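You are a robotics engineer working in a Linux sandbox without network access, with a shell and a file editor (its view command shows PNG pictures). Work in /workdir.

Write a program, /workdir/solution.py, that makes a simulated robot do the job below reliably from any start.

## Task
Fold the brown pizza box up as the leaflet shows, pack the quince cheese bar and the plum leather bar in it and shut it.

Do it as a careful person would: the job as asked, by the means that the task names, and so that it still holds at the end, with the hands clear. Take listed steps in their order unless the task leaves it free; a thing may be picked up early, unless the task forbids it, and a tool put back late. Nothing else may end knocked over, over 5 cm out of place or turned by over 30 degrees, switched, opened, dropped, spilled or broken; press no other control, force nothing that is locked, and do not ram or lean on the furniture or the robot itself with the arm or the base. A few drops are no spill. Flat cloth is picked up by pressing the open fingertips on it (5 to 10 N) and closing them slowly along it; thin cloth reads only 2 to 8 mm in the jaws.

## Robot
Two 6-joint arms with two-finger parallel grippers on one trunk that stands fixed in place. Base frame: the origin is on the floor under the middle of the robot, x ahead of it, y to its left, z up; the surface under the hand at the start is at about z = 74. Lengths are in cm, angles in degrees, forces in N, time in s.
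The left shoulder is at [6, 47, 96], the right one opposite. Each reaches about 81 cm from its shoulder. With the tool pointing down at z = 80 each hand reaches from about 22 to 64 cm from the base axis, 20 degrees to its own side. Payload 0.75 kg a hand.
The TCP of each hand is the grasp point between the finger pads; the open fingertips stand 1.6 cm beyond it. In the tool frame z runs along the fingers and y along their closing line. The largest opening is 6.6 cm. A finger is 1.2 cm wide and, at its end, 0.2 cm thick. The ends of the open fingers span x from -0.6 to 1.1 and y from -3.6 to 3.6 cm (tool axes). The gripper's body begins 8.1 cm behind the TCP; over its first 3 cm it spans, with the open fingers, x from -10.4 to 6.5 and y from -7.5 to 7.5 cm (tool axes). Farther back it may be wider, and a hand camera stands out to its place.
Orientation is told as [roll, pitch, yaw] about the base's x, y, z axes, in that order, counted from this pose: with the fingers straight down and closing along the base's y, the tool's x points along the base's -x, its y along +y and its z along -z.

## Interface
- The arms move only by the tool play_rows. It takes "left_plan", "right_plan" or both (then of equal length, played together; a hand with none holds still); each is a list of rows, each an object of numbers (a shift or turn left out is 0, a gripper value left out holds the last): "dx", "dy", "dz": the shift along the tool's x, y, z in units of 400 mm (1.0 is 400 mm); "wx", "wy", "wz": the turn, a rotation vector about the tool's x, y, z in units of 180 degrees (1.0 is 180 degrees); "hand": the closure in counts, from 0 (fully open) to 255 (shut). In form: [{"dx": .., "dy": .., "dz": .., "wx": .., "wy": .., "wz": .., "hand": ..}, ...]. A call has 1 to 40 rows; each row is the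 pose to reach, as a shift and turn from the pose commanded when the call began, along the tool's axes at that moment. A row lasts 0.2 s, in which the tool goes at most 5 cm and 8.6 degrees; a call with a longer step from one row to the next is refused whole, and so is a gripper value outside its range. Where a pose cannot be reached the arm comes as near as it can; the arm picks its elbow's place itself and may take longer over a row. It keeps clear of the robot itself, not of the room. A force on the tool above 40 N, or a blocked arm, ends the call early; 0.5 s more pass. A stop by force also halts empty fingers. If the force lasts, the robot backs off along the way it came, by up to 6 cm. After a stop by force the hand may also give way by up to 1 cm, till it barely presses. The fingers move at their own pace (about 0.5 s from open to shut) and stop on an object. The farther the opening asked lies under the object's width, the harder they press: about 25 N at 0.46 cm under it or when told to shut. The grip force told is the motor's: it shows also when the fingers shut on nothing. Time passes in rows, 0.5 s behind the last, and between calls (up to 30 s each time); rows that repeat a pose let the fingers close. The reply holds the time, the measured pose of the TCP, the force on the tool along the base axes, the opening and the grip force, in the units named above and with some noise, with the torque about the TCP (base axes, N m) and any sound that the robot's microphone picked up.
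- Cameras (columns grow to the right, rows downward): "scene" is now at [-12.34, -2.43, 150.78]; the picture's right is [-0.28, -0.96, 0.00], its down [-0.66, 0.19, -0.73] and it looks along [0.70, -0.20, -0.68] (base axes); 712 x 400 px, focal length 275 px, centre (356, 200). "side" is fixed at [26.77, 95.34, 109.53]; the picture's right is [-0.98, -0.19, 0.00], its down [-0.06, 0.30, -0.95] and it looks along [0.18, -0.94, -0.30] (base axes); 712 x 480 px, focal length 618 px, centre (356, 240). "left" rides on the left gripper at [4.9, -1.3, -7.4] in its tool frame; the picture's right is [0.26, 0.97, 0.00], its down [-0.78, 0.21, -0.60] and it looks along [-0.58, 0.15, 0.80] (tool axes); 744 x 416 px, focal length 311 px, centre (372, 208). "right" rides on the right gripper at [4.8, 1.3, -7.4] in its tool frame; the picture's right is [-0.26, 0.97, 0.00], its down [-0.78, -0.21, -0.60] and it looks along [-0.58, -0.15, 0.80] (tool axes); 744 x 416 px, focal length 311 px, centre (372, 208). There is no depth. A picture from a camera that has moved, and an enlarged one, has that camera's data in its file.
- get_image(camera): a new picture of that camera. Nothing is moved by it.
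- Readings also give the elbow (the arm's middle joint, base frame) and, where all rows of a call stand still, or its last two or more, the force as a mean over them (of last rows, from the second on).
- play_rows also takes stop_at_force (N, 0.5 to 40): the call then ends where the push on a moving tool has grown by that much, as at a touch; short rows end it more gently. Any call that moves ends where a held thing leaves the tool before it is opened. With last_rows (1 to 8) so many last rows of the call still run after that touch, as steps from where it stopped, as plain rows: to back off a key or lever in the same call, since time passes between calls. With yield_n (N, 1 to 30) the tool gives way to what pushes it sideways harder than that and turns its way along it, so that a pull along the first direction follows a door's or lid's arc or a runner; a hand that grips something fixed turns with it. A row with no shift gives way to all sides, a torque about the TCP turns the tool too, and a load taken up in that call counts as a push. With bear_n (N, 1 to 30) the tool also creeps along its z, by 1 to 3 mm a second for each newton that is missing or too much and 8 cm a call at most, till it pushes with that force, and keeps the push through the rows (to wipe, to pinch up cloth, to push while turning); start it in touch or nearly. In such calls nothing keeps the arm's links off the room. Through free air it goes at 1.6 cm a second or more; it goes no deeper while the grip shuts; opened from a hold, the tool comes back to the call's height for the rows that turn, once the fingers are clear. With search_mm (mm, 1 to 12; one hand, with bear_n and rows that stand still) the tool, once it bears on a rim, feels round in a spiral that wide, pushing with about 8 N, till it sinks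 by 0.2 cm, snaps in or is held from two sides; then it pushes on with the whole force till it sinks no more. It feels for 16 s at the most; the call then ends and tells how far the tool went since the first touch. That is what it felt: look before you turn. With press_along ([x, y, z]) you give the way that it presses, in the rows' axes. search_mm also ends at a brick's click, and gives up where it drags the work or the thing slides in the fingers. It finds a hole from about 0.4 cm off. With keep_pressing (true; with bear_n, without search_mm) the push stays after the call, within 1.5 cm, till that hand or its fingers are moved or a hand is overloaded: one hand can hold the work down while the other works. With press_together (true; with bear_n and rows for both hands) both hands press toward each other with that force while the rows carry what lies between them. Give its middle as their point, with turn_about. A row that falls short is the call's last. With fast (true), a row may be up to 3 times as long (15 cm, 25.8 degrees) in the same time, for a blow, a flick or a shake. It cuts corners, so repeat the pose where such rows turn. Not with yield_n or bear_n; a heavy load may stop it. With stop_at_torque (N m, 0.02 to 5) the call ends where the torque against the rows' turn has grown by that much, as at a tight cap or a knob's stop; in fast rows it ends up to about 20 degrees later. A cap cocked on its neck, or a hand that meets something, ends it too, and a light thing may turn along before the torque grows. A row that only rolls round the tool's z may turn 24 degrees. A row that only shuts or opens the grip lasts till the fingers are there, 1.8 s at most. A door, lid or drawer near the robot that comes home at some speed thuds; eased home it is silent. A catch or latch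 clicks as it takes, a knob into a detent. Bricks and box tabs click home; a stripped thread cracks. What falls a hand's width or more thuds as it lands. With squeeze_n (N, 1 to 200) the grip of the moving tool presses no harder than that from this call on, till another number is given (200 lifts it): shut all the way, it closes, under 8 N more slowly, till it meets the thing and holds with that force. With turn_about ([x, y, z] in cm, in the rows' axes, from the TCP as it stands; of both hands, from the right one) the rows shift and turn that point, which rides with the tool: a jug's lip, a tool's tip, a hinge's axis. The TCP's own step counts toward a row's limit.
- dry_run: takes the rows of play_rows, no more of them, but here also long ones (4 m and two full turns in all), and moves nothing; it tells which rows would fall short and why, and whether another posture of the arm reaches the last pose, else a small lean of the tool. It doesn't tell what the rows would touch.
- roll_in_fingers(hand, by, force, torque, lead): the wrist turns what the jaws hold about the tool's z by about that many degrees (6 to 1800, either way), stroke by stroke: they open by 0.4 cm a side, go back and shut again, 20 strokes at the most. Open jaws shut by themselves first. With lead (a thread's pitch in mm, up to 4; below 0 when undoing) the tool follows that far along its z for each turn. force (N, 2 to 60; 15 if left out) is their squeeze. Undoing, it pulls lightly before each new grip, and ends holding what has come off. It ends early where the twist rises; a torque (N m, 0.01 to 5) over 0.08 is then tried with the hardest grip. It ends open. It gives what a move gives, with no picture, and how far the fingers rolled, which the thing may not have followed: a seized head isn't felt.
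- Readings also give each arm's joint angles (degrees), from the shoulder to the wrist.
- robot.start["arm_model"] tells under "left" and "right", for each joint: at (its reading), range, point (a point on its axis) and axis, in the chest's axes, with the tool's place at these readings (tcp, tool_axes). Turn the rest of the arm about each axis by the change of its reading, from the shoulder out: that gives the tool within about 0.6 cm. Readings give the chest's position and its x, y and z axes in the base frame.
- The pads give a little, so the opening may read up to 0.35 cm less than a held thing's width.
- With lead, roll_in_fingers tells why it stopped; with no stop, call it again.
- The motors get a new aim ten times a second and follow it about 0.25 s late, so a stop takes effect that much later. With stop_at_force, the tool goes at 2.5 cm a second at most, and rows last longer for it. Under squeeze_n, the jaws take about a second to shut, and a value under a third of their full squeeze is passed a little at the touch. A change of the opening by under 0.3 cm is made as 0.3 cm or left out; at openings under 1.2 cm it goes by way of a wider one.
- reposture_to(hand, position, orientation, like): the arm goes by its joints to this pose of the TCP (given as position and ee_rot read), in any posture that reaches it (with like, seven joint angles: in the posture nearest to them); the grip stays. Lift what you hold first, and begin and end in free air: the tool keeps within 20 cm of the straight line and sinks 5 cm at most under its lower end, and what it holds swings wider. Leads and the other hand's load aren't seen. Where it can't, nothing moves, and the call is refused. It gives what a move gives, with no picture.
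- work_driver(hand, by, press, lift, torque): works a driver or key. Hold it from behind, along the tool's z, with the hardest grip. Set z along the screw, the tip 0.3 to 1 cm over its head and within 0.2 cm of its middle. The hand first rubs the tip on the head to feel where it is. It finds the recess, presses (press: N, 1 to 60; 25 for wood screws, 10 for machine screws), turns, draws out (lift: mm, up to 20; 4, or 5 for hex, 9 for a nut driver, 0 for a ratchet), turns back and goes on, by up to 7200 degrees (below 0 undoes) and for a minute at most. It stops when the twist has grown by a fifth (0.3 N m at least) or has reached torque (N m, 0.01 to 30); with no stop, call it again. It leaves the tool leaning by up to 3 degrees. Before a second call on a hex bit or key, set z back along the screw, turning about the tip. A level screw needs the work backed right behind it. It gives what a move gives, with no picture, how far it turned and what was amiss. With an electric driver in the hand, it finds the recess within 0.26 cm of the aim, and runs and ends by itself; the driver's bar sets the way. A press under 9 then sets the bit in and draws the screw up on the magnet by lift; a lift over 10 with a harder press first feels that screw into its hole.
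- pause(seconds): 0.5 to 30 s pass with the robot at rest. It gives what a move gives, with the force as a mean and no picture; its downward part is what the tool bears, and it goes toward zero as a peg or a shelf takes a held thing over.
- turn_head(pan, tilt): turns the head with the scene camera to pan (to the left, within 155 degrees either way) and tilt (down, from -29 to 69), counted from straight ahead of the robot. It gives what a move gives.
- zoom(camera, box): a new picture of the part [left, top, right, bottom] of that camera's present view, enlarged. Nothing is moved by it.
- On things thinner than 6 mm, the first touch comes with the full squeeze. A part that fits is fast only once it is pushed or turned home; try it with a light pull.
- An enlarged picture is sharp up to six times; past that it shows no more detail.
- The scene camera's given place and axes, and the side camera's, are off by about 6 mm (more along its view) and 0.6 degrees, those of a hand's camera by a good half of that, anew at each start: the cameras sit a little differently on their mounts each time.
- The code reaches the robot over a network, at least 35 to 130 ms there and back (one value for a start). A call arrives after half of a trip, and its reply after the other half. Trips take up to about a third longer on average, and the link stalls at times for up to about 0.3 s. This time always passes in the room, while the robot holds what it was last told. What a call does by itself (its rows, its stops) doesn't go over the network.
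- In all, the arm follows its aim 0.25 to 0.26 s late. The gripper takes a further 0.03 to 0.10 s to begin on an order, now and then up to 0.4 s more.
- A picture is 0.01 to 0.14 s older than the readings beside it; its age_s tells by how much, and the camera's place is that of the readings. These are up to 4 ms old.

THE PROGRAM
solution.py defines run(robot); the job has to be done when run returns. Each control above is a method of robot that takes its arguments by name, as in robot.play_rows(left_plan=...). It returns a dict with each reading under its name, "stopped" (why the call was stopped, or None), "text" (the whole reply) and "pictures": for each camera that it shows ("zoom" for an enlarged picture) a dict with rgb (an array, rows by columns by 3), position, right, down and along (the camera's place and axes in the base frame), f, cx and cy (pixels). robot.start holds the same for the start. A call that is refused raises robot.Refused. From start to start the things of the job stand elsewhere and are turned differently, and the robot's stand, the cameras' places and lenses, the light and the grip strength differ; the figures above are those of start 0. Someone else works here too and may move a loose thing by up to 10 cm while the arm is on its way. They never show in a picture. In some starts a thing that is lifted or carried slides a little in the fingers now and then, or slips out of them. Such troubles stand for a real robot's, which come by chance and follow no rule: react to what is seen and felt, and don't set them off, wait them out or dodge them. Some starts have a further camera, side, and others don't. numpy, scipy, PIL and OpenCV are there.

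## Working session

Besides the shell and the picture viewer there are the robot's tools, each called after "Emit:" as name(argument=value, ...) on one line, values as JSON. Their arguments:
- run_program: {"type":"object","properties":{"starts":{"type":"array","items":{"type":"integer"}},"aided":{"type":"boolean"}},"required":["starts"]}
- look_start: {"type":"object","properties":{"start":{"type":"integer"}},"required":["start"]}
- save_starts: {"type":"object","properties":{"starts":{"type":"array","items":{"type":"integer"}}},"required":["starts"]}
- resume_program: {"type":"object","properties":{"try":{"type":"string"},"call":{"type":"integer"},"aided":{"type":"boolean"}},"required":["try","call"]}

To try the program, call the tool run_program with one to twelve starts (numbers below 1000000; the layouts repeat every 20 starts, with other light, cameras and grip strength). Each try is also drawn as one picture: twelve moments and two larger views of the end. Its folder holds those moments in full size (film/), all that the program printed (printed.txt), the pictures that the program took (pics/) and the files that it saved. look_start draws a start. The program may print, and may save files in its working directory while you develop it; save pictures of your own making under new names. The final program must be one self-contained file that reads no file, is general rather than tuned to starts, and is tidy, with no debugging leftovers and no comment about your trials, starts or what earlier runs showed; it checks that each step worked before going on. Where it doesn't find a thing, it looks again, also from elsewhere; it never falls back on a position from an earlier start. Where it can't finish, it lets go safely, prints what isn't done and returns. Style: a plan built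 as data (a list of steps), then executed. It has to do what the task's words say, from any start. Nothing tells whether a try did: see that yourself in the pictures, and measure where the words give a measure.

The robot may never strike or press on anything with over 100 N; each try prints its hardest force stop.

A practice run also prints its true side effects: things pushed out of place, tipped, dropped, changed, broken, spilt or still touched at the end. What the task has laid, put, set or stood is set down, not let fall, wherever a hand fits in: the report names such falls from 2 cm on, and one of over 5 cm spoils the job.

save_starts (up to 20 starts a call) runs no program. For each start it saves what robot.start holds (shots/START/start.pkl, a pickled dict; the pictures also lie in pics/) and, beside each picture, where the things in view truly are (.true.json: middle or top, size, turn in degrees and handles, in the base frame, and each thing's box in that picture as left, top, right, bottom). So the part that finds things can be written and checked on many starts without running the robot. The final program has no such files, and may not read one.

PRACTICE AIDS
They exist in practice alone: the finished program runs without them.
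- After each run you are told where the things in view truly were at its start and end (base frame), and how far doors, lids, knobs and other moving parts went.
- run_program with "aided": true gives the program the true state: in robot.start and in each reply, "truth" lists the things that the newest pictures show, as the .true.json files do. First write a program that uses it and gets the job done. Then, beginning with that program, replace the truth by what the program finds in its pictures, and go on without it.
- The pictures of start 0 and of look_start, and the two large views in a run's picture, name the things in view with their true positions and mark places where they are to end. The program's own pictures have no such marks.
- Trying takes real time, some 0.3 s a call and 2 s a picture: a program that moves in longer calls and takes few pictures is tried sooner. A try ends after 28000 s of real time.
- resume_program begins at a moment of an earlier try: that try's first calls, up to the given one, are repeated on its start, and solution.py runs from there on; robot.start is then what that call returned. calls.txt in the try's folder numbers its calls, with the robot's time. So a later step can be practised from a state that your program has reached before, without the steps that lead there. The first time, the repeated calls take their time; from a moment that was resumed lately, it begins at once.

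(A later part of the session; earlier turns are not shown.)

```bash
cd /workdir; wc -l dev/core.py dev/see.py dev/job.py
```

```text
   615 dev/core.py
   242 dev/see.py
  1095 dev/job.py
  1952 total
```

```bash
cd /workdir && sed -n 1,330p dev/job.py
```

```text
# ---------------------------------------------------------------- moves on the card
WALL, TOP, INNER, EAR_WIDE = 5.82, 0.67, 5.56, 5.3
SIDE_AT, END_AT, EAR_AT = 8.15, 8.65, 8.32
JAWS = 2 * HALF_OPEN
TAPER, BACK = 0.088, 0.418
GUARD, GUARD_HIGH = 17.8, 83.0
BODY = np.array([(-10.8, 0, -12.6), (6.1, 0, -9.6), (1.1, 7.5, -9.7), (1.1, -7.5, -9.7), (-3.4, 7.5, -12.6), (-3.4, -7.5, -12.6)])
FINGERS = np.array([(x, side * (HALF_OPEN + 0.2 + BACK * deep), -deep) for x in (-1, 1) for side in (-1, 1) for deep in np.arange(0, 7, 0.5)])
OPEN, SHUT = 0.0, 255.0
STEEP = 55  # from this angle on, a side is pushed over by its top edge
OVER_BAR, OVER_WALL = 3.4, 8.2
# front wall, wall top, inner wall, fingertip's place on the inner wall, tilt, other fingertip's gap, push forward and down
ROLL = np.array([(0, 0, 14, 4.3, 48, 9, 0, 0), (20, 8, 27, 4.0, 48, 9, 0, 0), (50, 9, 26, 3.2, 48, 4, 0, 0), (75, 8, 22, 2.2, 44, 3, 0, 0),
                 (90, 10, 22, 1.6, 38, 2, 0, 0), (90, 35, 24, 1.6, 34, 1.3, 0.5, 1), (90, 62, 24, 1.6, 30, 0.6, 0.5, 2), (90, 84, 22, 1.6, 26, 0.3, 0, 4),
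                 (90, 90, 30, 1.6, 22, 0.2, 0, 5), (90, 90, 45, 1.7, 18, 0.1, 0, 4), (90, 90, 58, 2.2, 12, 0.1, 0, 3), (90, 88, 66, 4.0, 6, 0, 0, 2)])
PARK = {"left": (vec(30, 38, 96), lean(-20, 0)), "right": (vec(30, -38, 96), lean(20, 0))}


def closure(width):
    return float(np.clip(255 * (1 - width / JAWS), 0, 255))


def tool(along, closing):
    """Tool axes from the way the fingers point and the line on which they close."""
    z = unit(along)
    y = unit(closing - z * (closing @ z))
    return np.stack([np.cross(y, z), y, z], 1)


def stroke_shape(length, start, goal, anchor, steepest):
    """Rows of (tilt, width, angle) for jaws that fold a flap while one fingertip stays inside its crease."""
    def corner(angle):
        return vec(-length * cosd(angle) - 0.15 * sind(angle) - anchor, length * sind(angle) - 0.15 * cosd(angle) - 0.15)

    height, rows = max(corner(start)[1], 0.0), []
    for angle in np.arange(start, goal + 1.9, 2.0):
        edge = corner(angle)
        share = min(height / np.linalg.norm(edge), 1)
        tilt = max(0.0, np.degrees(np.arctan2(edge[1], -edge[0]) - np.arcsin(share)))
        if tilt > steepest or share > 0.95:
            break
        out, up = vec(-cosd(tilt), sind(tilt)), vec(sind(tilt), cosd(tilt))
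        normal = vec(-sind(angle), -cosd(angle))
        by_edge = edge @ out - TAPER * (edge @ up)
        by_tip = (0.15 - vec(anchor, 0.15) @ normal) / max(out @ normal, 1e-3)
        rows.append((tilt, by_edge if angle - tilt < 85 else by_tip, angle))
    return np.array(rows)


def hull_of(way):
    """The outermost points of the gripper's body all along a way."""
    return np.concatenate([tip + BODY @ axes.T for tip, axes, *_ in way])


def guard_gaps(points):
    """How far points are ahead of the robot's own body."""
    return points[:, 0] + 0.4 * np.maximum(0, points[:, 2] - GUARD_HIGH) - GUARD


def bearing(force, lever=np.zeros(3)):
    """The push of a fingertip that bears down, at a lever from the middle of the jaws."""
    return np.r_[-Z * force, np.cross(lever, -Z * force) / 100]


def stroke_stages(crease, inward, slant, length, start, goal, anchor, steepest, force, first=0.0):
    """One fingertip pins the card inside a crease while the jaws tilt and close, so that the other brings the flap over."""
    axis, upright = np.cross(Z, inward), tool(rot(inward, slant) @ -Z, inward)
    pin = crease + inward * anchor + Z * (CARD + 0.5 * abs(sind(slant)))
    shape = stroke_shape(length, start, goal, anchor, steepest)

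    def pose(tilt, width, grip, up=0.0):
        lever = rot(axis, tilt) @ inward * width / 2
        return pin - lever + Z * up, rot(axis, tilt) @ upright, grip, bearing(0 if up else force * (1 - tilt / 170), lever)

    bite = closure(shape[0, 1] - 0.6)
    fold = [pose(t, shape[0, 1], bite) for t in np.arange(first, 0, 0.5)]
    fold += [pose(t, w, closure(w - 0.6 * min(1, (goal - a) / 30))) for t, w, a in shape]
    back = [(t, w) for t, w, _ in shape[:2:-3]]
    back += [(back[-1][0], w) for w in np.r_[np.linspace(back[-1][1], JAWS, 3)[1:], JAWS]]
    leave = [pose(t, w, closure(before))[:3] + (bearing(force / 2),) for (_, before), (t, w) in zip(back, back[1:])]
    leave += [pose(back[-1][0], JAWS, OPEN, up) for up in (0.6, 7.0)]
    return ([pose(first, JAWS, OPEN, 0.7)], [pose(first, JAWS, OPEN, 0.3), pose(first, JAWS, OPEN, 0.05), pose(first, JAWS, OPEN)],
            [pose(first, shape[0, 1], bite)] * 4, fold + fold[-1:] * 2, leave)


def prise_stages(crease, inward, slant, tilt, goal=58):
    """Jaws take an ear by its edges, the inner fingertip in the slit beside it, and turn it up with its side."""
    axis, upright, low = np.cross(Z, inward), tool(rot(inward, slant) @ -Z, inward), Z * 0.5 * abs(sind(slant))
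    bite = closure(EAR_WIDE - 0.7)

    def landing(high, grip, force=0.0):
        return crease - inward * 2.85 + low + Z * high, rot(axis, tilt) @ upright, grip, bearing(force)

    def turned(angle, grip, force, up=0.0):
        swing = rot(axis, angle)
        middle = crease + Z * CARD / 2 + swing @ (low - inward * (3.5 if grip == OPEN else 2.95) + Z * (up - CARD / 2))
        return middle, swing @ upright, grip, bearing(force, swing @ inward * min(2.6, angle / 4))

    return ([landing(1.0, OPEN)], [landing(0.4, OPEN), landing(0.15, OPEN), landing(0.15, OPEN, 7)], [landing(0.15, bite, 7)] * 6,
            [turned(a, bite, 8) for a in np.r_[0:goal:1.2, goal, goal]] + [turned(a, bite, 4) for a in np.arange(goal, 27, -3.0)],
            [turned(28, OPEN, 0)] * 3 + [turned(25, OPEN, 0, up) for up in (0.3, 0.6, 1.0, 2.0, 4.0, 6.0)])


def edge_of(inward, angle):
    """Where the outer corner of a wall's top edge is, seen from the table under its crease."""
    return Z * CARD / 2 + (WALL * sind(angle) - CARD / 2 * cosd(angle)) * Z - (WALL * cosd(angle) + CARD / 2 * sind(angle)) * inward


def cam_pose(crease, inward, slant, angle, force=0.0, up=0.0):
    """Shut fingers, tilting inward, whose back bears on the top edge of a wall."""
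    swing = rot(np.cross(Z, inward), np.interp(angle, (58, 125, 145), (0, 37, 49 - 0.3 * slant)))
    axes, deep = swing @ tool(rot(inward, slant) @ -Z, inward), np.interp(angle, (60, 105, 130), (3.0, 2.4, 3.0))
    lever = swing @ inward * (0.17 + BACK * deep) - axes[:, 2] * deep
    push = force * rot(np.cross(Z, inward), np.interp(angle, (95, 140), (0, 75))) @ inward
    return crease + edge_of(inward, angle) - lever + Z * up, axes, SHUT, np.r_[push, np.cross(lever, push) / 100]


def clamp_stages(corner, along, inward):
    """Jaws lay a folded ear flat against its side: one fingertip pushes it round, the other backs the side from outside."""
    axes = tool(along * 0.4 - Z, inward)

    def pose(far, inner, outer, up=0.0):
        return corner + along * far + inward * (inner - outer) / 2 + Z * up, axes, closure(inner + outer)

    shut = [pose(2.9, 3.0, 0.6), pose(3.0, 2.4, 0.4), pose(3.1, 1.6, 0.3), pose(3.2, 0.9, 0.2), pose(3.2, 0.45, 0.15)]
    return ([pose(-3.0, 3.2, 1.2, 3.0)], [pose(-3.0, 3.2, 1.2), pose(2.7, 3.2, 1.2), pose(2.7, 3.2, 1.2)],
            shut + [shut[-1][:2] + (SHUT,)] * 4, [pose(3.0, inner, 0.2) for inner in (0.9, 1.6, 2.4, 3.2, 3.2)] + [pose(0.0, 3.2, 0.2), pose(-1.5, 3.2, 0.2), pose(-1.5, 3.2, 0.2, 3.0)])


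def twist_stages(crease, axis, flat, start):
    """Jaws pinch a standing ear from above and turn it about its crease."""
    def pose(angle, grip, up=0.0):
        out = rot(axis, angle) @ flat
        return crease + out * 3.7 + Z * up, tool(-Z, np.cross(axis, out)), grip

    ajar = closure(2.5)
    return ([pose(start, OPEN, 3)], [pose(start, OPEN)] + [pose(start, SHUT)] * 4,
            [pose(a, SHUT) for a in np.r_[start:150:5, 150, 150]],
            [pose(a, SHUT) for a in range(150, 89, -7)] + [pose(90, ajar)] * 3 + [pose(90, ajar, 3.5)])


def carry_stages(source, target, tilt, cant, clear, pitch=0.0):
    """Jaws take a bar by its long sides and set it down elsewhere, turned back by its pitch; places are (x, y, yaw, height of what it lies on)."""
    def pose(place, high, grip):
        axes = rot(Z, place[2]) @ rot(X, cant) @ lean(0, tilt if place is target else tilt - pitch)
        return vec(place[0], place[1], TABLE + high), axes, grip

    low, ajar, far = 0.35 + 0.5 * sind(tilt) + 2.3 * abs(sind(cant)), closure(BAR_WIDE + 0.9), np.linalg.norm((target - source)[:2])
    before = source + np.r_[(target - source)[:2], wrap(target[2] - source[2]), 0] * max(0, 1 - 18 / max(far, 1))
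    level = OVER_BAR if far > 18 else clear
    return ([pose(source, 10, OPEN), pose(source, max(clear, 5), OPEN)], [pose(source, source[3] + low, OPEN)] + [pose(source, source[3] + low, SHUT)] * 6,
            [pose(source, level, SHUT), pose(before, level, SHUT)], [pose(before, clear, SHUT), pose(target, clear, SHUT)],
            [pose(target, target[3] + low - 0.15, SHUT)] * 2, [pose(target, target[3] + low + 0.1, grip) for grip in (SHUT, ajar, ajar, ajar)] + [pose(target, 10, ajar)])


def nudge_stages(middle, high, slide, axes):
    """Fingertips rest lightly on a bar and slide it."""
    top, ajar, force = np.r_[middle[:2], TABLE + high], closure(2.5), bearing(4)
    return ([(top + Z, axes, ajar)], [(top, axes, ajar), (top, axes, ajar, force)],
            [(top + slide, axes, ajar, force)], [(top + slide + Z * up, axes, ajar) for up in (0.3, 2, 7)])


# ---------------------------------------------------------------- the job
# Where the box has to lie (x, y, yaw) for the arms to reach each fold, and how far off it may be.
STATIONS = {"far side": (vec(32.5, 2, 4), vec(2.6, 3, 4)), "far side, over": (vec(33, 2, 4), vec(1.8, 3, 4)),
            "near side": (vec(38.7, -4.6, 8), vec(1.9, 2.6, 4)), "near side, over": (vec(39.2, -5.4, 7), vec(1.3, 2.2, 5)),
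            "ears": (vec(35, 1, 0), vec(1.8, 3, 3.5)), "walls": (vec(35, 1, 0), vec(3, 4, 4.5)),
            "near wing": (vec(38, -14.5, -4), vec(2, 2.5, 4)), "lid": (vec(35.5, -12, 6.5), vec(2, 3, 3.5))}
WORK_AREA = np.array([(15, -29), (52.5, -29), (52.5, 60), (15, 60)])
ROLL_LANE = np.array([(27, -40), (43.5, -40), (43.5, 0), (27, 0)])
HANDY, RIDGE_AT = vec(42, -32), 37.5
OTHER = {"left": "right", "right": "left"}
SEATS = {QUINCE: 2.8, PLUM: -2.8}
# Where in the box each bar may lie: below the rim, clear of the lid's wings and flap, and the first one clear of the second's seat.
BERTHS = {QUINCE: (vec(-0.6, -6.9, -1), vec(6.9, 7.9, 5.4)), PLUM: (vec(-6.9, -6.9, -1), vec(6.9, 7.9, 5.4))}


class Job:
    """What is known of the box and the bars, and the moves that fold and pack them."""

    def __init__(self, robot):
        self.hands = Hands(robot)
        self.pose, self.bars, self.fallen, self.set_down = None, {}, {}, None
        self.angles, self.last_seen = dict.fromkeys(PANELS, 0.0), dict.fromkeys(PANELS, 0.0)
        self.scene, self.scene_error, self.table, self.room = None, np.zeros(6), None, None
        self.unsure, self.goes = set(), Counter()
        self.calibrated = self.locked = self.raised = self.troubled = False

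    def at(self, u, v, z=0.0):
        origin, axes = frame(self.pose)
        return origin + axes @ vec(u, v, z)

    def way(self, u, v, z=0.0):
        return rot(Z, self.pose[2]) @ vec(u, v, z)

    def in_box(self, points):
        origin, axes = frame(self.pose)
        return (points - origin) @ axes

    def expect(self, angles):
        """Notes the angles at which a move should leave some panels; the next look measures them anew."""
        self.angles.update(angles)
        self.unsure.update(angles)

    def earlier(self, what):
        """How often this was tried before."""
        self.goes[what] += 1
        return self.goes[what] - 1

    # ------------------------------------------------------------ getting about
    def ease(self, name, stages):
        """How far the arm stays from its joints' limits, a straight wrist, the robot's body and what stands on the table."""
        arm, way = self.hands.arms[name], [pose for stage in stages for pose in stage]
        joints = [arm.inverse(tip - axes @ TIP, axes) for tip, axes, *_ in way]
        if any(q is None for q in joints) or np.abs(np.diff(joints, axis=0)).max(initial=0) > 120:
            return -99
        body = hull_of(way)
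        tcp, axes = arm.forward(arm.motors_for(joints[guard_gaps(body).argmin() // len(BODY)]))
        own = min(10 * guard_gaps(hull_of([(tcp + axes @ TIP, axes)])).min(),
                  *(min(margin(q), q[4] + 0.01 * (180 - abs(q[5]))) for q in joints))
        return own - 60 if own < 4 else min(own, 5 * on_map(self.room, body - 0.2 * (body[:, 2:] - TABLE) * X).min())

    def either(self, name, stages):
        """The stages with the hand one way round or the other, whichever is easier."""
        turned = [[(tip, axes @ rot(Z, 180), *rest) for tip, axes, *rest in stage] for stage in stages]
        return max(stages, turned, key=lambda s: self.ease(name, s))

    def travel(self, clear=9.0, **goals):
        """Takes hands up, across and down to poses (tip, axes, closure)."""
        h, top = self.hands, TABLE + clear
        low = {name: h.straight(name, [(h.goal(name)[0] * (1, 1, 0) + Z * top, None, None)])
               for name in goals if h.goal(name)[0][2] < top - 0.5}
        if low:
            h.play(low)
        for name in goals:
            if h.arms[name].lost:
                h.reposture(name, *h.goal(name))
        h.swing(**{name: (tip + Z * max(0, top - tip[2]), axes, grip) for name, (tip, axes, grip, *_) in goals.items()})
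        low = {name: h.straight(name, [goal], pace=2.5) for name, goal in goals.items() if goal[0][2] < top}
        if low:
            h.play(low)

    def approach(self, name, stages, within=0.08, held=False):
        """Takes a hand to the first of the stages, the easier way round, and gives the others."""
        above, *rest = self.either(name, stages)
        self.travel(**{name: above[0]})
        self.hands.settle(name, within=within)
        if not held:
            self.confirm()
        return rest

    def park(self, *names):
        away = [name for name in names or PARK if np.linalg.norm(self.hands.goal(name)[0] - PARK[name][0]) > 1]
        if away:
            self.travel(**{name: PARK[name] + (OPEN,) for name in away})

    def back_off(self):
        """After a mishap: opens the jaws where they are and draws the hands out along their fingers."""
        h, self.troubled = self.hands, True
        for name in sorted(h.arms, key=lambda name: h.arms[name].push.any()):
            tip, axes = h.tip(name)
            ajar = closure(h.opening(name) + 1.5)
            if tip[2] < TABLE + 15:
                with suppress(Failed, h.robot.Refused):
                    h.move(name, *[(tip, axes, ajar)] * 3, (tip - axes[:, 2] * 4 + Z, axes, ajar), pace=1.0)

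    # ------------------------------------------------------------ looking
    def zoom(self, points, border):
        """An enlarged picture from the head that holds these points."""
        around = (points[:, None] + border * np.array([X, -X, Y, -Y])).reshape(-1, 3)
        pixels, size = project(self.scene, around), vec(*self.scene["rgb"].shape[1::-1])
        half = size * min(0.5, (np.ptp(pixels, axis=0) / size).max() / 2)
        middle = np.clip((pixels.min(0) + pixels.max(0)) / 2, half, size - half)
        reply = self.hands.call("zoom", camera="scene", box=np.r_[middle - half, middle + half].astype(int).tolist())
        return shifted(reply["pictures"]["zoom"], self.scene_error)

    def zoom_on_box(self, border=3.0):
        return self.zoom(np.concatenate(panel_outlines(self.pose, self.angles) + panel_outlines(self.pose, {})), border)

    def look(self):
        """Measures the box's pose and folds; where they don't fit the picture, it looks wider and doubts every fold."""
        for border, swing in ((3, 14), (3, 6), (14, 45), (3, 6), (3, 6)):
            view, before = self.zoom_on_box(border), self.pose
            note_look(self, view)
            guesses = [self.angles, self.last_seen] if self.troubled else [self.angles]
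            self.pose, angles, misfit = measure_box(view, self.pose, guesses, self.unsure, range(-swing, swing + 1, 2))
            note_seen(self, angles, misfit)
            if border < 10 and misfit < 0.02 and apart(self.pose, before) < 3:
                self.angles, self.last_seen, self.unsure = angles, dict(angles), set()
                return
            if border > 10:
                self.unsure.update(part for part in PANELS if part.split()[-1] in RANGES)
        raise Failed("the box does not look as it should")

    def confirm(self):
        """Makes sure that the box still lies where a hand is about to touch it."""
        view = self.zoom_on_box()
        stayed = fit_box(view, self.pose, self.angles, (4, 3))[2]
        there, _, moved = fit_box(view, Evidence(view).locate(self.pose, self.angles, range(-15, 16, 3)), self.angles, (10, 5, 3))
        note_confirm(self, view, self.pose, stayed, there, moved)
        if moved > max(40, 1.15 * stayed + 10) and apart(there, self.pose) > 1.2:
            raise Failed("the box has been moved")

    def find_box(self):
        h = self.hands
        for name in PARK:
            h.reposture(name, *PARK[name])
        for pan, tilt in ((8, 56), (8, 45), (35, 50), (-20, 50)):
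            h.call("turn_head", pan=pan, tilt=tilt)
            self.scene = h.picture("scene")
            self.pose, score = search_blank(self.scene)
            if score > 0.4:
                return self.survey()
        raise Failed("no flat box is in sight")

    def survey(self):
        """Finds the bars and maps the table around them and the box."""
        view = self.find_bars()
        known = [oblong(place, BAR_LONG + 1, BAR_WIDE + 1) for place in self.bars.values() if place is not None]
        self.table, self.room = map_table(view, known + panel_outlines(self.pose, self.angles))

    def find_bars(self):
        view = shifted(self.hands.picture("scene"), self.scene_error)
        for name in BAR_HUES:
            place, score = search_bar(view, name, vec(45, -10), 36, 0.4)
            self.bars[name] = place if score > 0.3 else None
            note_bar(self, name, place, score)
        return view
```

```bash
cd /workdir && sed -n 330,720p dev/job.py
```

```text
        return view

    def bar(self, name):
        """Where a bar lies; if the head does not see it, the right hand's camera looks from above."""
        for x, y in product((36, 50, 27), (-12, -30)):
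            if self.bars[name] is None:
                over = self.either("right", [[(vec(x, y, TABLE + 18), lean(60, 15), OPEN)]])
                if self.ease("right", over) > 5:
                    self.travel(clear=18, right=over[0][0])
                    place, score = search_bar(self.hands.picture("right"), name, vec(x, y), 20, 0.3)
                    self.bars[name] = place if score > 0.4 else None
        if self.bars[name] is None:
            raise Failed(f"the {name} is not in sight")
        return self.bars[name]

    def viewpoints(self, name, count):
        """Poses from which a hand's camera sees much of the blank, with the joints set as differently as the work will set them."""
        arm, chance, poses = self.hands.arms[name], np.random.default_rng(self.earlier("viewpoints")), []
        rim = rim_points(placements(self.pose, {}), silhouette(self.scene, placements(self.pose, {}))[0])
        for k in range(8000):
            tip = vec(chance.uniform(24, 50), chance.uniform(-20, 20) + self.pose[1] / 2 - 6 * arm.side, TABLE + chance.uniform(6, 11))
            axes = lean(arm.side * chance.uniform(30, 100), chance.uniform(0, 45), chance.uniform(-100, 100))
            view, body = mounted(arm.mount, tip - axes @ TIP, axes), hull_of([(tip, axes)])
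            seen = in_view(view, rim, 30) & (np.linalg.norm(rim - view["position"], axis=1) < 32)
            if seen.mean() > 0.4 - k / 40000 and body[:, 0].min() > 22 and body[:, 2].min() > TABLE + 5:
                if self.ease(name, [[(tip, axes)]]) > 16 and on_map(self.room, tip[None])[0] > 8:
                    poses.append((tip, axes, OPEN))
            if len(poses) == count:
                return sorted(poses, key=lambda pose: arm.motors_at(*pose[:2])[5])
        raise Failed(f"the {name} hand cannot look at the box")

    def calibrate(self):
        """Measures the arms' joint errors and the cameras' places against the flat blank."""
        h, sights, mounts = self.hands, [], {}
        self.park()
        self.scene_error = np.zeros(6)
        self.pose = search_blank(h.picture("scene"))[0]
        self.pose = self.pose + fit_outline(self.zoom_on_box(), self.pose, {}, [0.6] * 6, (3, 3, 5), (25, 15, 8, 4, 4))[0][6:]
        self.align_scene()
        for name, arm in h.arms.items():
            pictures = []
            for pose in self.viewpoints(name, 10):
                h.swing(**{name: pose})
                view = h.picture(name)
                pictures.append(view)
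                x, info, count = fit_outline(view, self.pose, {}, (2, 2, 2, 5, 5, 5), [1e-3] * 3, (60, 60, 40, 40, 25, 15, 8, 5, 4, 4))
                spread = np.linalg.inv(info[:6, :6]) + np.diag([0.05] * 3 + [0.1] * 3) ** 2
                note_sight(self, name, x, count, spread)
                if count > 60:
                    sights.append((name, h.motors(name), shifted(view, x), np.linalg.cholesky(np.linalg.inv(spread)).T))
            mounts[name] = fit_mount(arm.mount, pictures)
            self.park(name)
            self.confirm()
        self.pose, misses = fit_arms(h.arms, sights, mounts, self.pose)
        note_fit(self, sights, mounts, misses)
        agreed = Counter(sight[0] for sight, miss in zip(sights, misses) if np.linalg.norm(miss[:3]) < 0.5)
        if min(agreed[name] for name in h.arms) < 6:
            raise Failed("the hands' pictures do not agree")
        self.align_scene()
        self.survey()
        self.calibrated = True

    def align_scene(self):
        """Corrects the head camera's place so that it shows the flat blank at its pose."""
        self.scene_error = np.zeros(6)
        self.scene_error = fit_outline(self.zoom_on_box(), self.pose, {}, [0.8] * 6, [1e-3] * 3, (25, 15, 8, 4, 4))[0][:6]

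    # ------------------------------------------------------------ holding and shifting the box
    def pad(self, name, u, v, pose=None, tilt=30):
        """The pose of open fingers that rest on the flat card."""
        pose = self.pose if pose is None else pose
        origin, axes = frame(pose)
        return origin + axes @ vec(u, v, CARD + 0.5 * sind(tilt)), lean(pose[2] + 90 * self.hands.arms[name].side, tilt)

    def hold(self, force, **pads):
        h = self.hands
        self.travel(**{name: (tip + Z * 1.2, axes, OPEN) for name, (tip, axes) in pads.items()})
        h.settle(*pads, within=0.15, rounds=2)
        self.confirm()
        h.play({name: h.straight(name, [(tip, axes, OPEN), (tip, axes, OPEN, bearing(force))], pace=0.5)
                for name, (tip, axes) in pads.items()})

    def steady(self, name, force=12.0):
        """Holds the blank down at that hand's end."""
        self.hold(force, **{name: self.pad(name, 0, 18 if name == "left" else -16)})

    def lift(self, *names):
        h = self.hands
        h.play({name: h.straight(name, [(h.tip(name)[0] + Z * up, None, None) for up in (0.3, 3.0)]) for name in names})

    def drag(self, target):
        """Slides the blank under both hands' fingertips."""
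        h, start, force = self.hands, self.pose, 6.0
        target = start + (target - start) * min(1.0, 40 / (abs(target[2] - start[2]) + 1e-6))
        choices = {"left": [(0, 18), (4, 18), (0, 12), (4, 12), (4, 25), (-4, 12), (8, 12)],
                   "right": [(0, -12), (4, -12), (0, -17), (4, -17), (0, -6), (4, -6), (-4, -12), (-4, -17), (8, -6)]}
        if self.angles["front wall"] > 25:
            choices = {"left": [(0, 2), (0, 12)]}

        def ease(name, spot):
            pads = [self.pad(name, *spot, pose) for pose in (start, target)]
            return min(15, self.ease(name, [pads, [(tip + Z * 9, axes) for tip, axes in pads]]))

        spots = {name: max(spots, key=lambda spot: ease(name, spot)) for name, spots in choices.items()}
        spots = {name: spot for name, spot in spots.items() if ease(name, spot) > 3}
        if not spots:
            raise Failed("the box is out of reach")
        ways = {name: [self.pad(name, *spot)] for name, spot in spots.items()}
        self.hold(force, **{name: way[0] for name, way in ways.items()})
        n = int(max(np.linalg.norm((target - start)[:2]), abs(target[2] - start[2]) / 3) / 0.7) + 1
        for t in np.arange(1, n + 1) / n:
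            for name, way in ways.items():
                tip, axes = self.pad(name, *spots[name], start + (target - start) * t)
                way.append((tip, axes, OPEN, bearing(force) + np.r_[unit(tip - way[-1][0]) * force * 0.5, 0, 0, 0]))
        self.pose = target
        h.play({name: h.straight(name, way[1:] + way[-1:]) for name, way in ways.items()})
        show(h, "dragged", *spots)
        self.lift(*spots)

    def on_front(self, width=0.0, lean_out=0.0, force=0.0, pitch=0.0, up=0.0):
        """The right hand's pose astride the rolled front wall, with the box pitched about its front edge."""
        swing, flip = rot(self.way(1, 0), pitch), np.sign(self.hands.goal("right")[1][:, 1] @ self.way(0, 1))
        tip = self.at(0, -END_AT, up) + swing @ self.way(0, 0.33, 2.2)
        return tip, swing @ rot(self.way(1, 0), lean_out) @ tool(-Z, self.way(0, flip)), closure(width), bearing(force)

    def take_front(self):
        h, tip = self.hands, self.at(0, 0.33 - END_AT, 2.2)
        down, = self.approach("right", [[(tip + Z * up, tool(-Z, self.way(0, 1)), closure(3.5))] for up in (6, 0)], 0.15)
        h.move("right", *down, *[self.on_front()] * 4, pace=2, squeeze_n=200)
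        show(h, "taken", "right")
        if not 0.6 < h.opening("right") < 1.3:
            raise Failed("the front wall is not between the fingers")

    def leave_front(self, up=7.0):
        self.hands.move("right", *[self.on_front(3.0)] * 3, self.on_front(3.0, up=up))

    def shift(self, target):
        """Takes the box by its front wall and slides it."""
        self.take_front()
        start, way = self.pose, []
        n = int(max(np.linalg.norm((target - start)[:2]), abs(target[2] - start[2]) / 2.5) / 1.2) + 2
        for t in np.arange(n + 1) / n:
            self.pose = start + (target - start) * t
            way.append(self.on_front(pitch=3, up=0.5))
        self.hands.move("right", *way, *[self.on_front(force=3)] * 2, spin=2.5)
        self.leave_front()

    def bring(self, station):
        """Moves the box to a station unless it lies there; after a mishap, nearer to the station's middle."""
        (target, leeway), share = STATIONS[station], 0.4 if self.troubled else 1.0
        self.troubled = False
        for _ in range(5):
            if (np.abs(self.pose - target) < leeway * share).all():
                return
            (self.shift if self.locked else self.drag)(target)
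            self.park()
            self.look()
            share = 1.0
        raise Failed("the box does not follow the hands")

    # ------------------------------------------------------------ the sides and their ears
    def stroke(self, name, stages, squeeze):
        h = self.hands
        press, bite, fold, leave = self.approach(name, stages)
        h.move(name, *press, pace=0.3)
        h.move(name, *bite, squeeze_n=squeeze)
        show(h, "bite", name)
        h.move(name, *fold, spin=3)
        show(h, "fold", name)
        h.move(name, *leave, jolts=1)

    def prise(self, name, crease, inward, slant):
        h = self.hands
        for _ in range(3):
            tilt = (-1.5, -2.4, -0.7)[self.earlier((name, "prise")) % 3]
            press, bite, fold, leave = self.approach(name, prise_stages(crease, inward, slant, tilt))
            h.move(name, *press, pace=0.3)
            h.move(name, *bite, squeeze_n=20)
            show(h, "bite", name)
            if h.opening(name) > EAR_WIDE - 0.23:
                try:
                    return h.move(name, *fold, spin=3, jolts=2)
                finally:
                    show(h, "fold", name)
                    h.move(name, *leave, jolts=1)
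            h.move(name, press[1], press[1], press[0])

    def crush(self, name, crease, inward, slant, start, goal):
        """Takes a side so far over that it springs back to upright."""
        h, flip = self.hands, np.eye(3)

        def pose(angle, force=0.0, up=0.0):
            tip, axes, *rest = cam_pose(crease, inward, slant, angle, force, up)
            return tip, axes @ flip, *rest

        def reached():
            tip, axes = h.tip(name)
            normal = unit(axes[:, 1] * np.sign(axes[:, 1] @ inward) + BACK * axes[:, 2])
            return min(range(100, 175), key=lambda a: abs((crease + edge_of(inward, a) - tip) @ normal - 0.16))

        over = [pose(start - 11)] + [pose(a, (a - start) / 12) for a in np.arange(start, 138, 4.0)]
        over, = self.approach(name, [[pose(start - 11, 0, 4)], over], 0.3)
        flip = pose(start - 11)[1].T @ over[0][1]
        h.move(name, *over, pace=1.0)
        with suppress(Failed):
            for go in range(3):
                extra = 0.0
                if go and reached() < goal:
                    h.move(name, pose(122, 3), pose(136, 5), pace=1.0)
                while reached() < goal and extra < 22 and h.force(name) < 35.5:
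                    extra += np.clip(min((36 - h.force(name)) / 4, (goal - reached()) / 2.2), 0.7, 3)
                    h.move(name, *[pose(min(goal + 1, 138 + extra), 6 + extra)] * 2)
        show(h, f"crushed {extra:.0f} a{reached()} t{np.degrees(np.arctan2(-h.tip(name)[1][:, 2] @ inward, -h.tip(name)[1][2, 2])):.0f}", name)
        h.move(name, *[pose(a, (a - 85) / 20) for a in range(reached(), 84, -6)], pose(80), pose(80, 0, 4))

    def fold_side(self, sign):
        """One go at a side: the first lifts it off the table, the next ones bend it further and further over."""
        part, name = SIDES[sign] + "side", "left" if sign > 0 else "right"
        self.bring(part if self.angles[part] < STEEP else part + ", over")
        start, inward = self.angles[part], self.way(-sign, 0)
        if start < 12:
            self.expect({part: 25})
            self.hold(16, **{OTHER[name]: self.pad(OTHER[name], 3 * sign, -3, tilt=40)})
            self.prise(name, self.at(sign * SIDE_AT, sign * 10.6), inward, 14 if sign > 0 else 20)
            self.lift(OTHER[name])
        elif start < STEEP:
            # The head sees the far side face on from 30 to 50 degrees; a stroke bears too low a guess, but not too high a one.
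            least = start - 2 if sign < 0 or start > 52 else min(start, 35)
            anchor = min(JAWS - (WALL * cosd(least) + (0.15 - TAPER * WALL) * sind(least)) - 0.6, 5.2)
            start = min(start, least + 5)
            self.expect({part: start + 16})
            self.stroke(name, stroke_stages(self.at(sign * SIDE_AT, sign * 6.3), inward, 6 if sign > 0 else 20, WALL, start, 152, anchor, 52, 12), 6)
        else:
            self.expect({part: 87, **{SIDES[sign] + ear: -15 for ear in ENDS.values()}})
            self.steady(OTHER[name])
            self.crush(name, self.at(sign * SIDE_AT, sign * 4), inward, 10 if sign > 0 else 20, start, 150.5 + 1.5 * sign + min(self.earlier(part), 2))
            self.lift(OTHER[name])

    def stands(self, part):
        """A side has to be pushed over at least once; the more often it was, the less is asked of it."""
        return self.goes[part] > 0 and self.angles[part] >= SIDE_DONE[part] - 2 * (self.goes[part] - 1)

    def fold_ears(self, end):
        """One go at both ears of an end: the first turns them in, the next lays them flat against their sides."""
        h, name = self.hands, "left" if end > 0 else "right"
        self.bring("ears")
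        self.steady(OTHER[name])
        for sign in (-1, 1):
            part = SIDES[sign] + ENDS[end]
            start = self.angles[part]
            if start < 55:
                self.expect({part: 77})
                pinch, fold, leave = self.approach(name, twist_stages(self.at(sign * SIDE_AT, end * EAR_AT, 4.3), Z * sign * end, self.way(0, end), max(start, -12)), 0.2)
                h.move(name, *pinch, pace=2, squeeze_n=25)
                h.move(name, *fold)
                show(h, "twisted", name)
                h.move(name, *leave, spin=7.5)
            elif start < EAR_DONE:
                self.expect({part: 93})
                push, shut, leave = self.approach(name, clamp_stages(self.at(sign * SIDE_AT, end * EAR_AT, 3.8), self.way(0, -end), self.way(-sign, 0)), 0.15)
                h.move(name, *push, pace=1.0, squeeze_n=15)
                h.move(name, *shut)
                show(h, "clamped", name)
                h.move(name, *leave, pace=1.2)
        self.lift(OTHER[name])

    # ------------------------------------------------------------ the front wall
    def lift_inner_wall(self):
        """Bends the inner wall's end off the table, so that a fingertip gets under it later."""
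        self.bring("walls")
        first, goal = (-2.6, -3.4, -1.8)[self.earlier("inner wall") % 3], 60 - 1.4 * max(0, self.angles["inner wall"])
        self.expect({"inner wall": 14})
        self.stroke("right", stroke_stages(self.at(0, -END_AT - WALL - TOP), self.way(0, 1), 0, INNER, 0, goal, 0.3, 45, 13, first), 9)

    def roll_way(self):
        """Jaws that roll the front wall over: one fingertip pushes the inner wall round, the other backs the front wall."""
        upright = tool(-Z, self.way(0, 1))

        def pose(tip, tilt, width, push=(0, 0)):
            axes = rot(self.way(1, 0), tilt) @ upright
            lever, force = axes[:, 1] * width / 2, self.way(0, *push)
            return self.at(0, tip[0] - END_AT, tip[1] + CARD / 2) - lever, axes, closure(width), np.r_[force, np.cross(lever, force) / 100]

        def heading(angle):
            return vec(-cosd(angle), sind(angle))

        way = [pose(vec(-13.5, 0.3), 48, 0), pose(vec(-11.2, 0.4), 48, 0)]
        for t in np.arange(0.2, len(ROLL) - 0.99, 0.2):
            wall, top, inner, along, tilt, gap, forward, down = (np.interp(t, np.arange(len(ROLL)), column) for column in ROLL.T)
            slope = wall + top + inner
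            tip = WALL * heading(wall) + TOP * heading(wall + top) + along * heading(slope) + CARD / 2 * heading(slope - 90)
            span = (tip[0] + CARD / 2 + gap) / cosd(tilt)
            way.append(pose(tip, tilt, np.clip(span, 0, JAWS * np.clip(t - 2, 0, 1)), (forward, -down)))
        if self.angles["front wall"] > 25:
            way[:32] = [pose(vec(v, 8.4), 48, JAWS) for v in np.linspace(-9.0, 3.6, 14)] + [pose(vec(2.8, 7.6), 38, 4.4), way[31]]
        return way[:1], way[1:-15], way[-15:]

    def rock_wall(self, home):
        """Pinches the rolled wall and rocks the jaws: one way they lift the tabs over the base, the other way they drag them into the slots."""
        h = self.hands
        h.move("right", *[self.on_front(width, -4, up=-0.7) for width in (2.4, 1.8, 1.2, 0, 0, 0)], pace=0.5)
        show(h, "pinched", "right")
        for force in (10, 14, 20):
            h.move("right", *[self.on_front(0, lean_out, up=-0.7) for lean_out in (8, 8, 3)], spin=2)
            for lean_out in (-3, -9):
                if not home():
                    h.move("right", *[self.on_front(0, lean_out, force * (h.opening("right") < 1.15), up=-0.7)] * 2, spin=2)
                    show(h, f"rock {lean_out}", "right")
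            if home():
                break
        h.move("right", self.on_front(0, 0, 4 * home(), up=-0.7), spin=2)

    def press_ridge(self):
        """The right hand slides the box to where both hands fit and keeps the rolled wall shut; the left fingertips press on its top."""
        self.pose = np.r_[RIDGE_AT, self.pose[1:]]
        h, (middle, upright, *_) = self.hands, self.on_front(up=-0.5)
        slanted = tool(self.way(0.33, -0.21, -1), self.way(1, 0))

        def leaning(width):
            return middle, rot(self.way(0, 1), 14) @ upright, closure(width)

        def pose(force, back=0.0, aside=0.0):
            return self.at(-6.6, 0.55 - END_AT + aside, 6.5 - force / 60) - slanted[:, 2] * back, slanted, SHUT, bearing(force)

        h.move("right", self.on_front(up=-0.5), *[self.on_front(1.8, up=-0.5)] * 3, leaning(1.8), *[leaning(0.95)] * 4, pace=1)
        show(h, "beside", "right")
        away, above, press = self.either("left", [[pose(0, 3, 14)], [pose(0, 3), pose(0, 1.3)], [pose(force) for force in range(0, 41, 4)]])
        self.travel(left=away[0])
        h.move("left", *above, pace=2)
        h.settle("left")
        with suppress(Failed):
            for step in press:
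                if h.force("left") < 33:
                    h.move("left", step, step, pace=0.5)
                    show(h, "ridge", "left", "right")
        h.move("left", press[0], *above[::-1], *away, pace=2)
        self.park("left")
        h.move("right", *[leaning(1.8)] * 3, self.on_front(1.8, up=-0.7), pace=1)
        show(h, "pressed", "right")

    def fold_front(self):
        """Rolls the front wall over the ears; it is locked once both tabs are heard to click."""
        h, clicks = self.hands, self.hands.clicks

        def home():
            return h.clicks - clicks >= 2

        self.bring("ears")
        self.hold(15, left=self.pad("left", 0, 2))
        rise, tuck = self.approach("right", self.roll_way(), 0.15)
        self.expect({"front wall": 50, "wall top": 40, "inner wall": 30})
        h.move("right", *rise, pace=1.2, spin=3, squeeze_n=200)
        show(h, "risen", "right")
        self.lift("left")
        self.park("left")
        h.move("right", *tuck, pace=1.2, spin=3)
        show(h, "tucked", "right")
        try:
            self.rock_wall(home)
            if not home():
                self.press_ridge()
            if not home():
                self.rock_wall(home)
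        finally:
            self.locked = home()
            if self.locked:
                self.expect({"front wall": 90, "wall top": 80, "inner wall": 101})
        self.leave_front()

    # ------------------------------------------------------------ the back wall and the lid's rim
    def raise_back(self):
        """Lifts the lid by its flap till the back wall stands, and lays it back, where it stays a little off the table."""
        h = self.hands

        def pose(slope, back=0.0, width=0.0):
            along = self.way(0, cosd(max(slope, 35)), sind(max(slope, 35)))
            tip = self.at(0, END_AT + 22.1 * cosd(slope), 22.1 * sind(slope) + CARD / 2) + along * (2.3 + back)
            return tip, tool(-along, np.cross(self.way(1, 0), along)), closure(width)

        self.bring("walls")
        self.take_front()
        h.move("right", *[self.on_front(pitch=max(0.0, 12 - 0.55 * self.angles["back wall"]))] * 2, spin=4)
        self.expect({"back wall": 10, "lid": 0, "lid flap": 8})
        take, up, down, leave = self.approach("left", [
            [pose(13, 8, JAWS)], [pose(13, 0, JAWS)] + [pose(13)] * 5, [pose(slope) for slope in range(16, 95, 4)],
            [pose(slope) for slope in range(90, 1, -4)], [pose(14)] + [pose(14, 0, 4)] * 4 + [pose(14, 7, 4)]], 0.3, held=True)
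        h.move("left", *take, squeeze_n=8)
        show(h, "on flap", "left")
        h.move("right", self.on_front(), self.on_front(force=8), spin=4)
        if not 0.15 < h.opening("left") < 0.6:
            raise Failed("the flap is not between the fingers")
```

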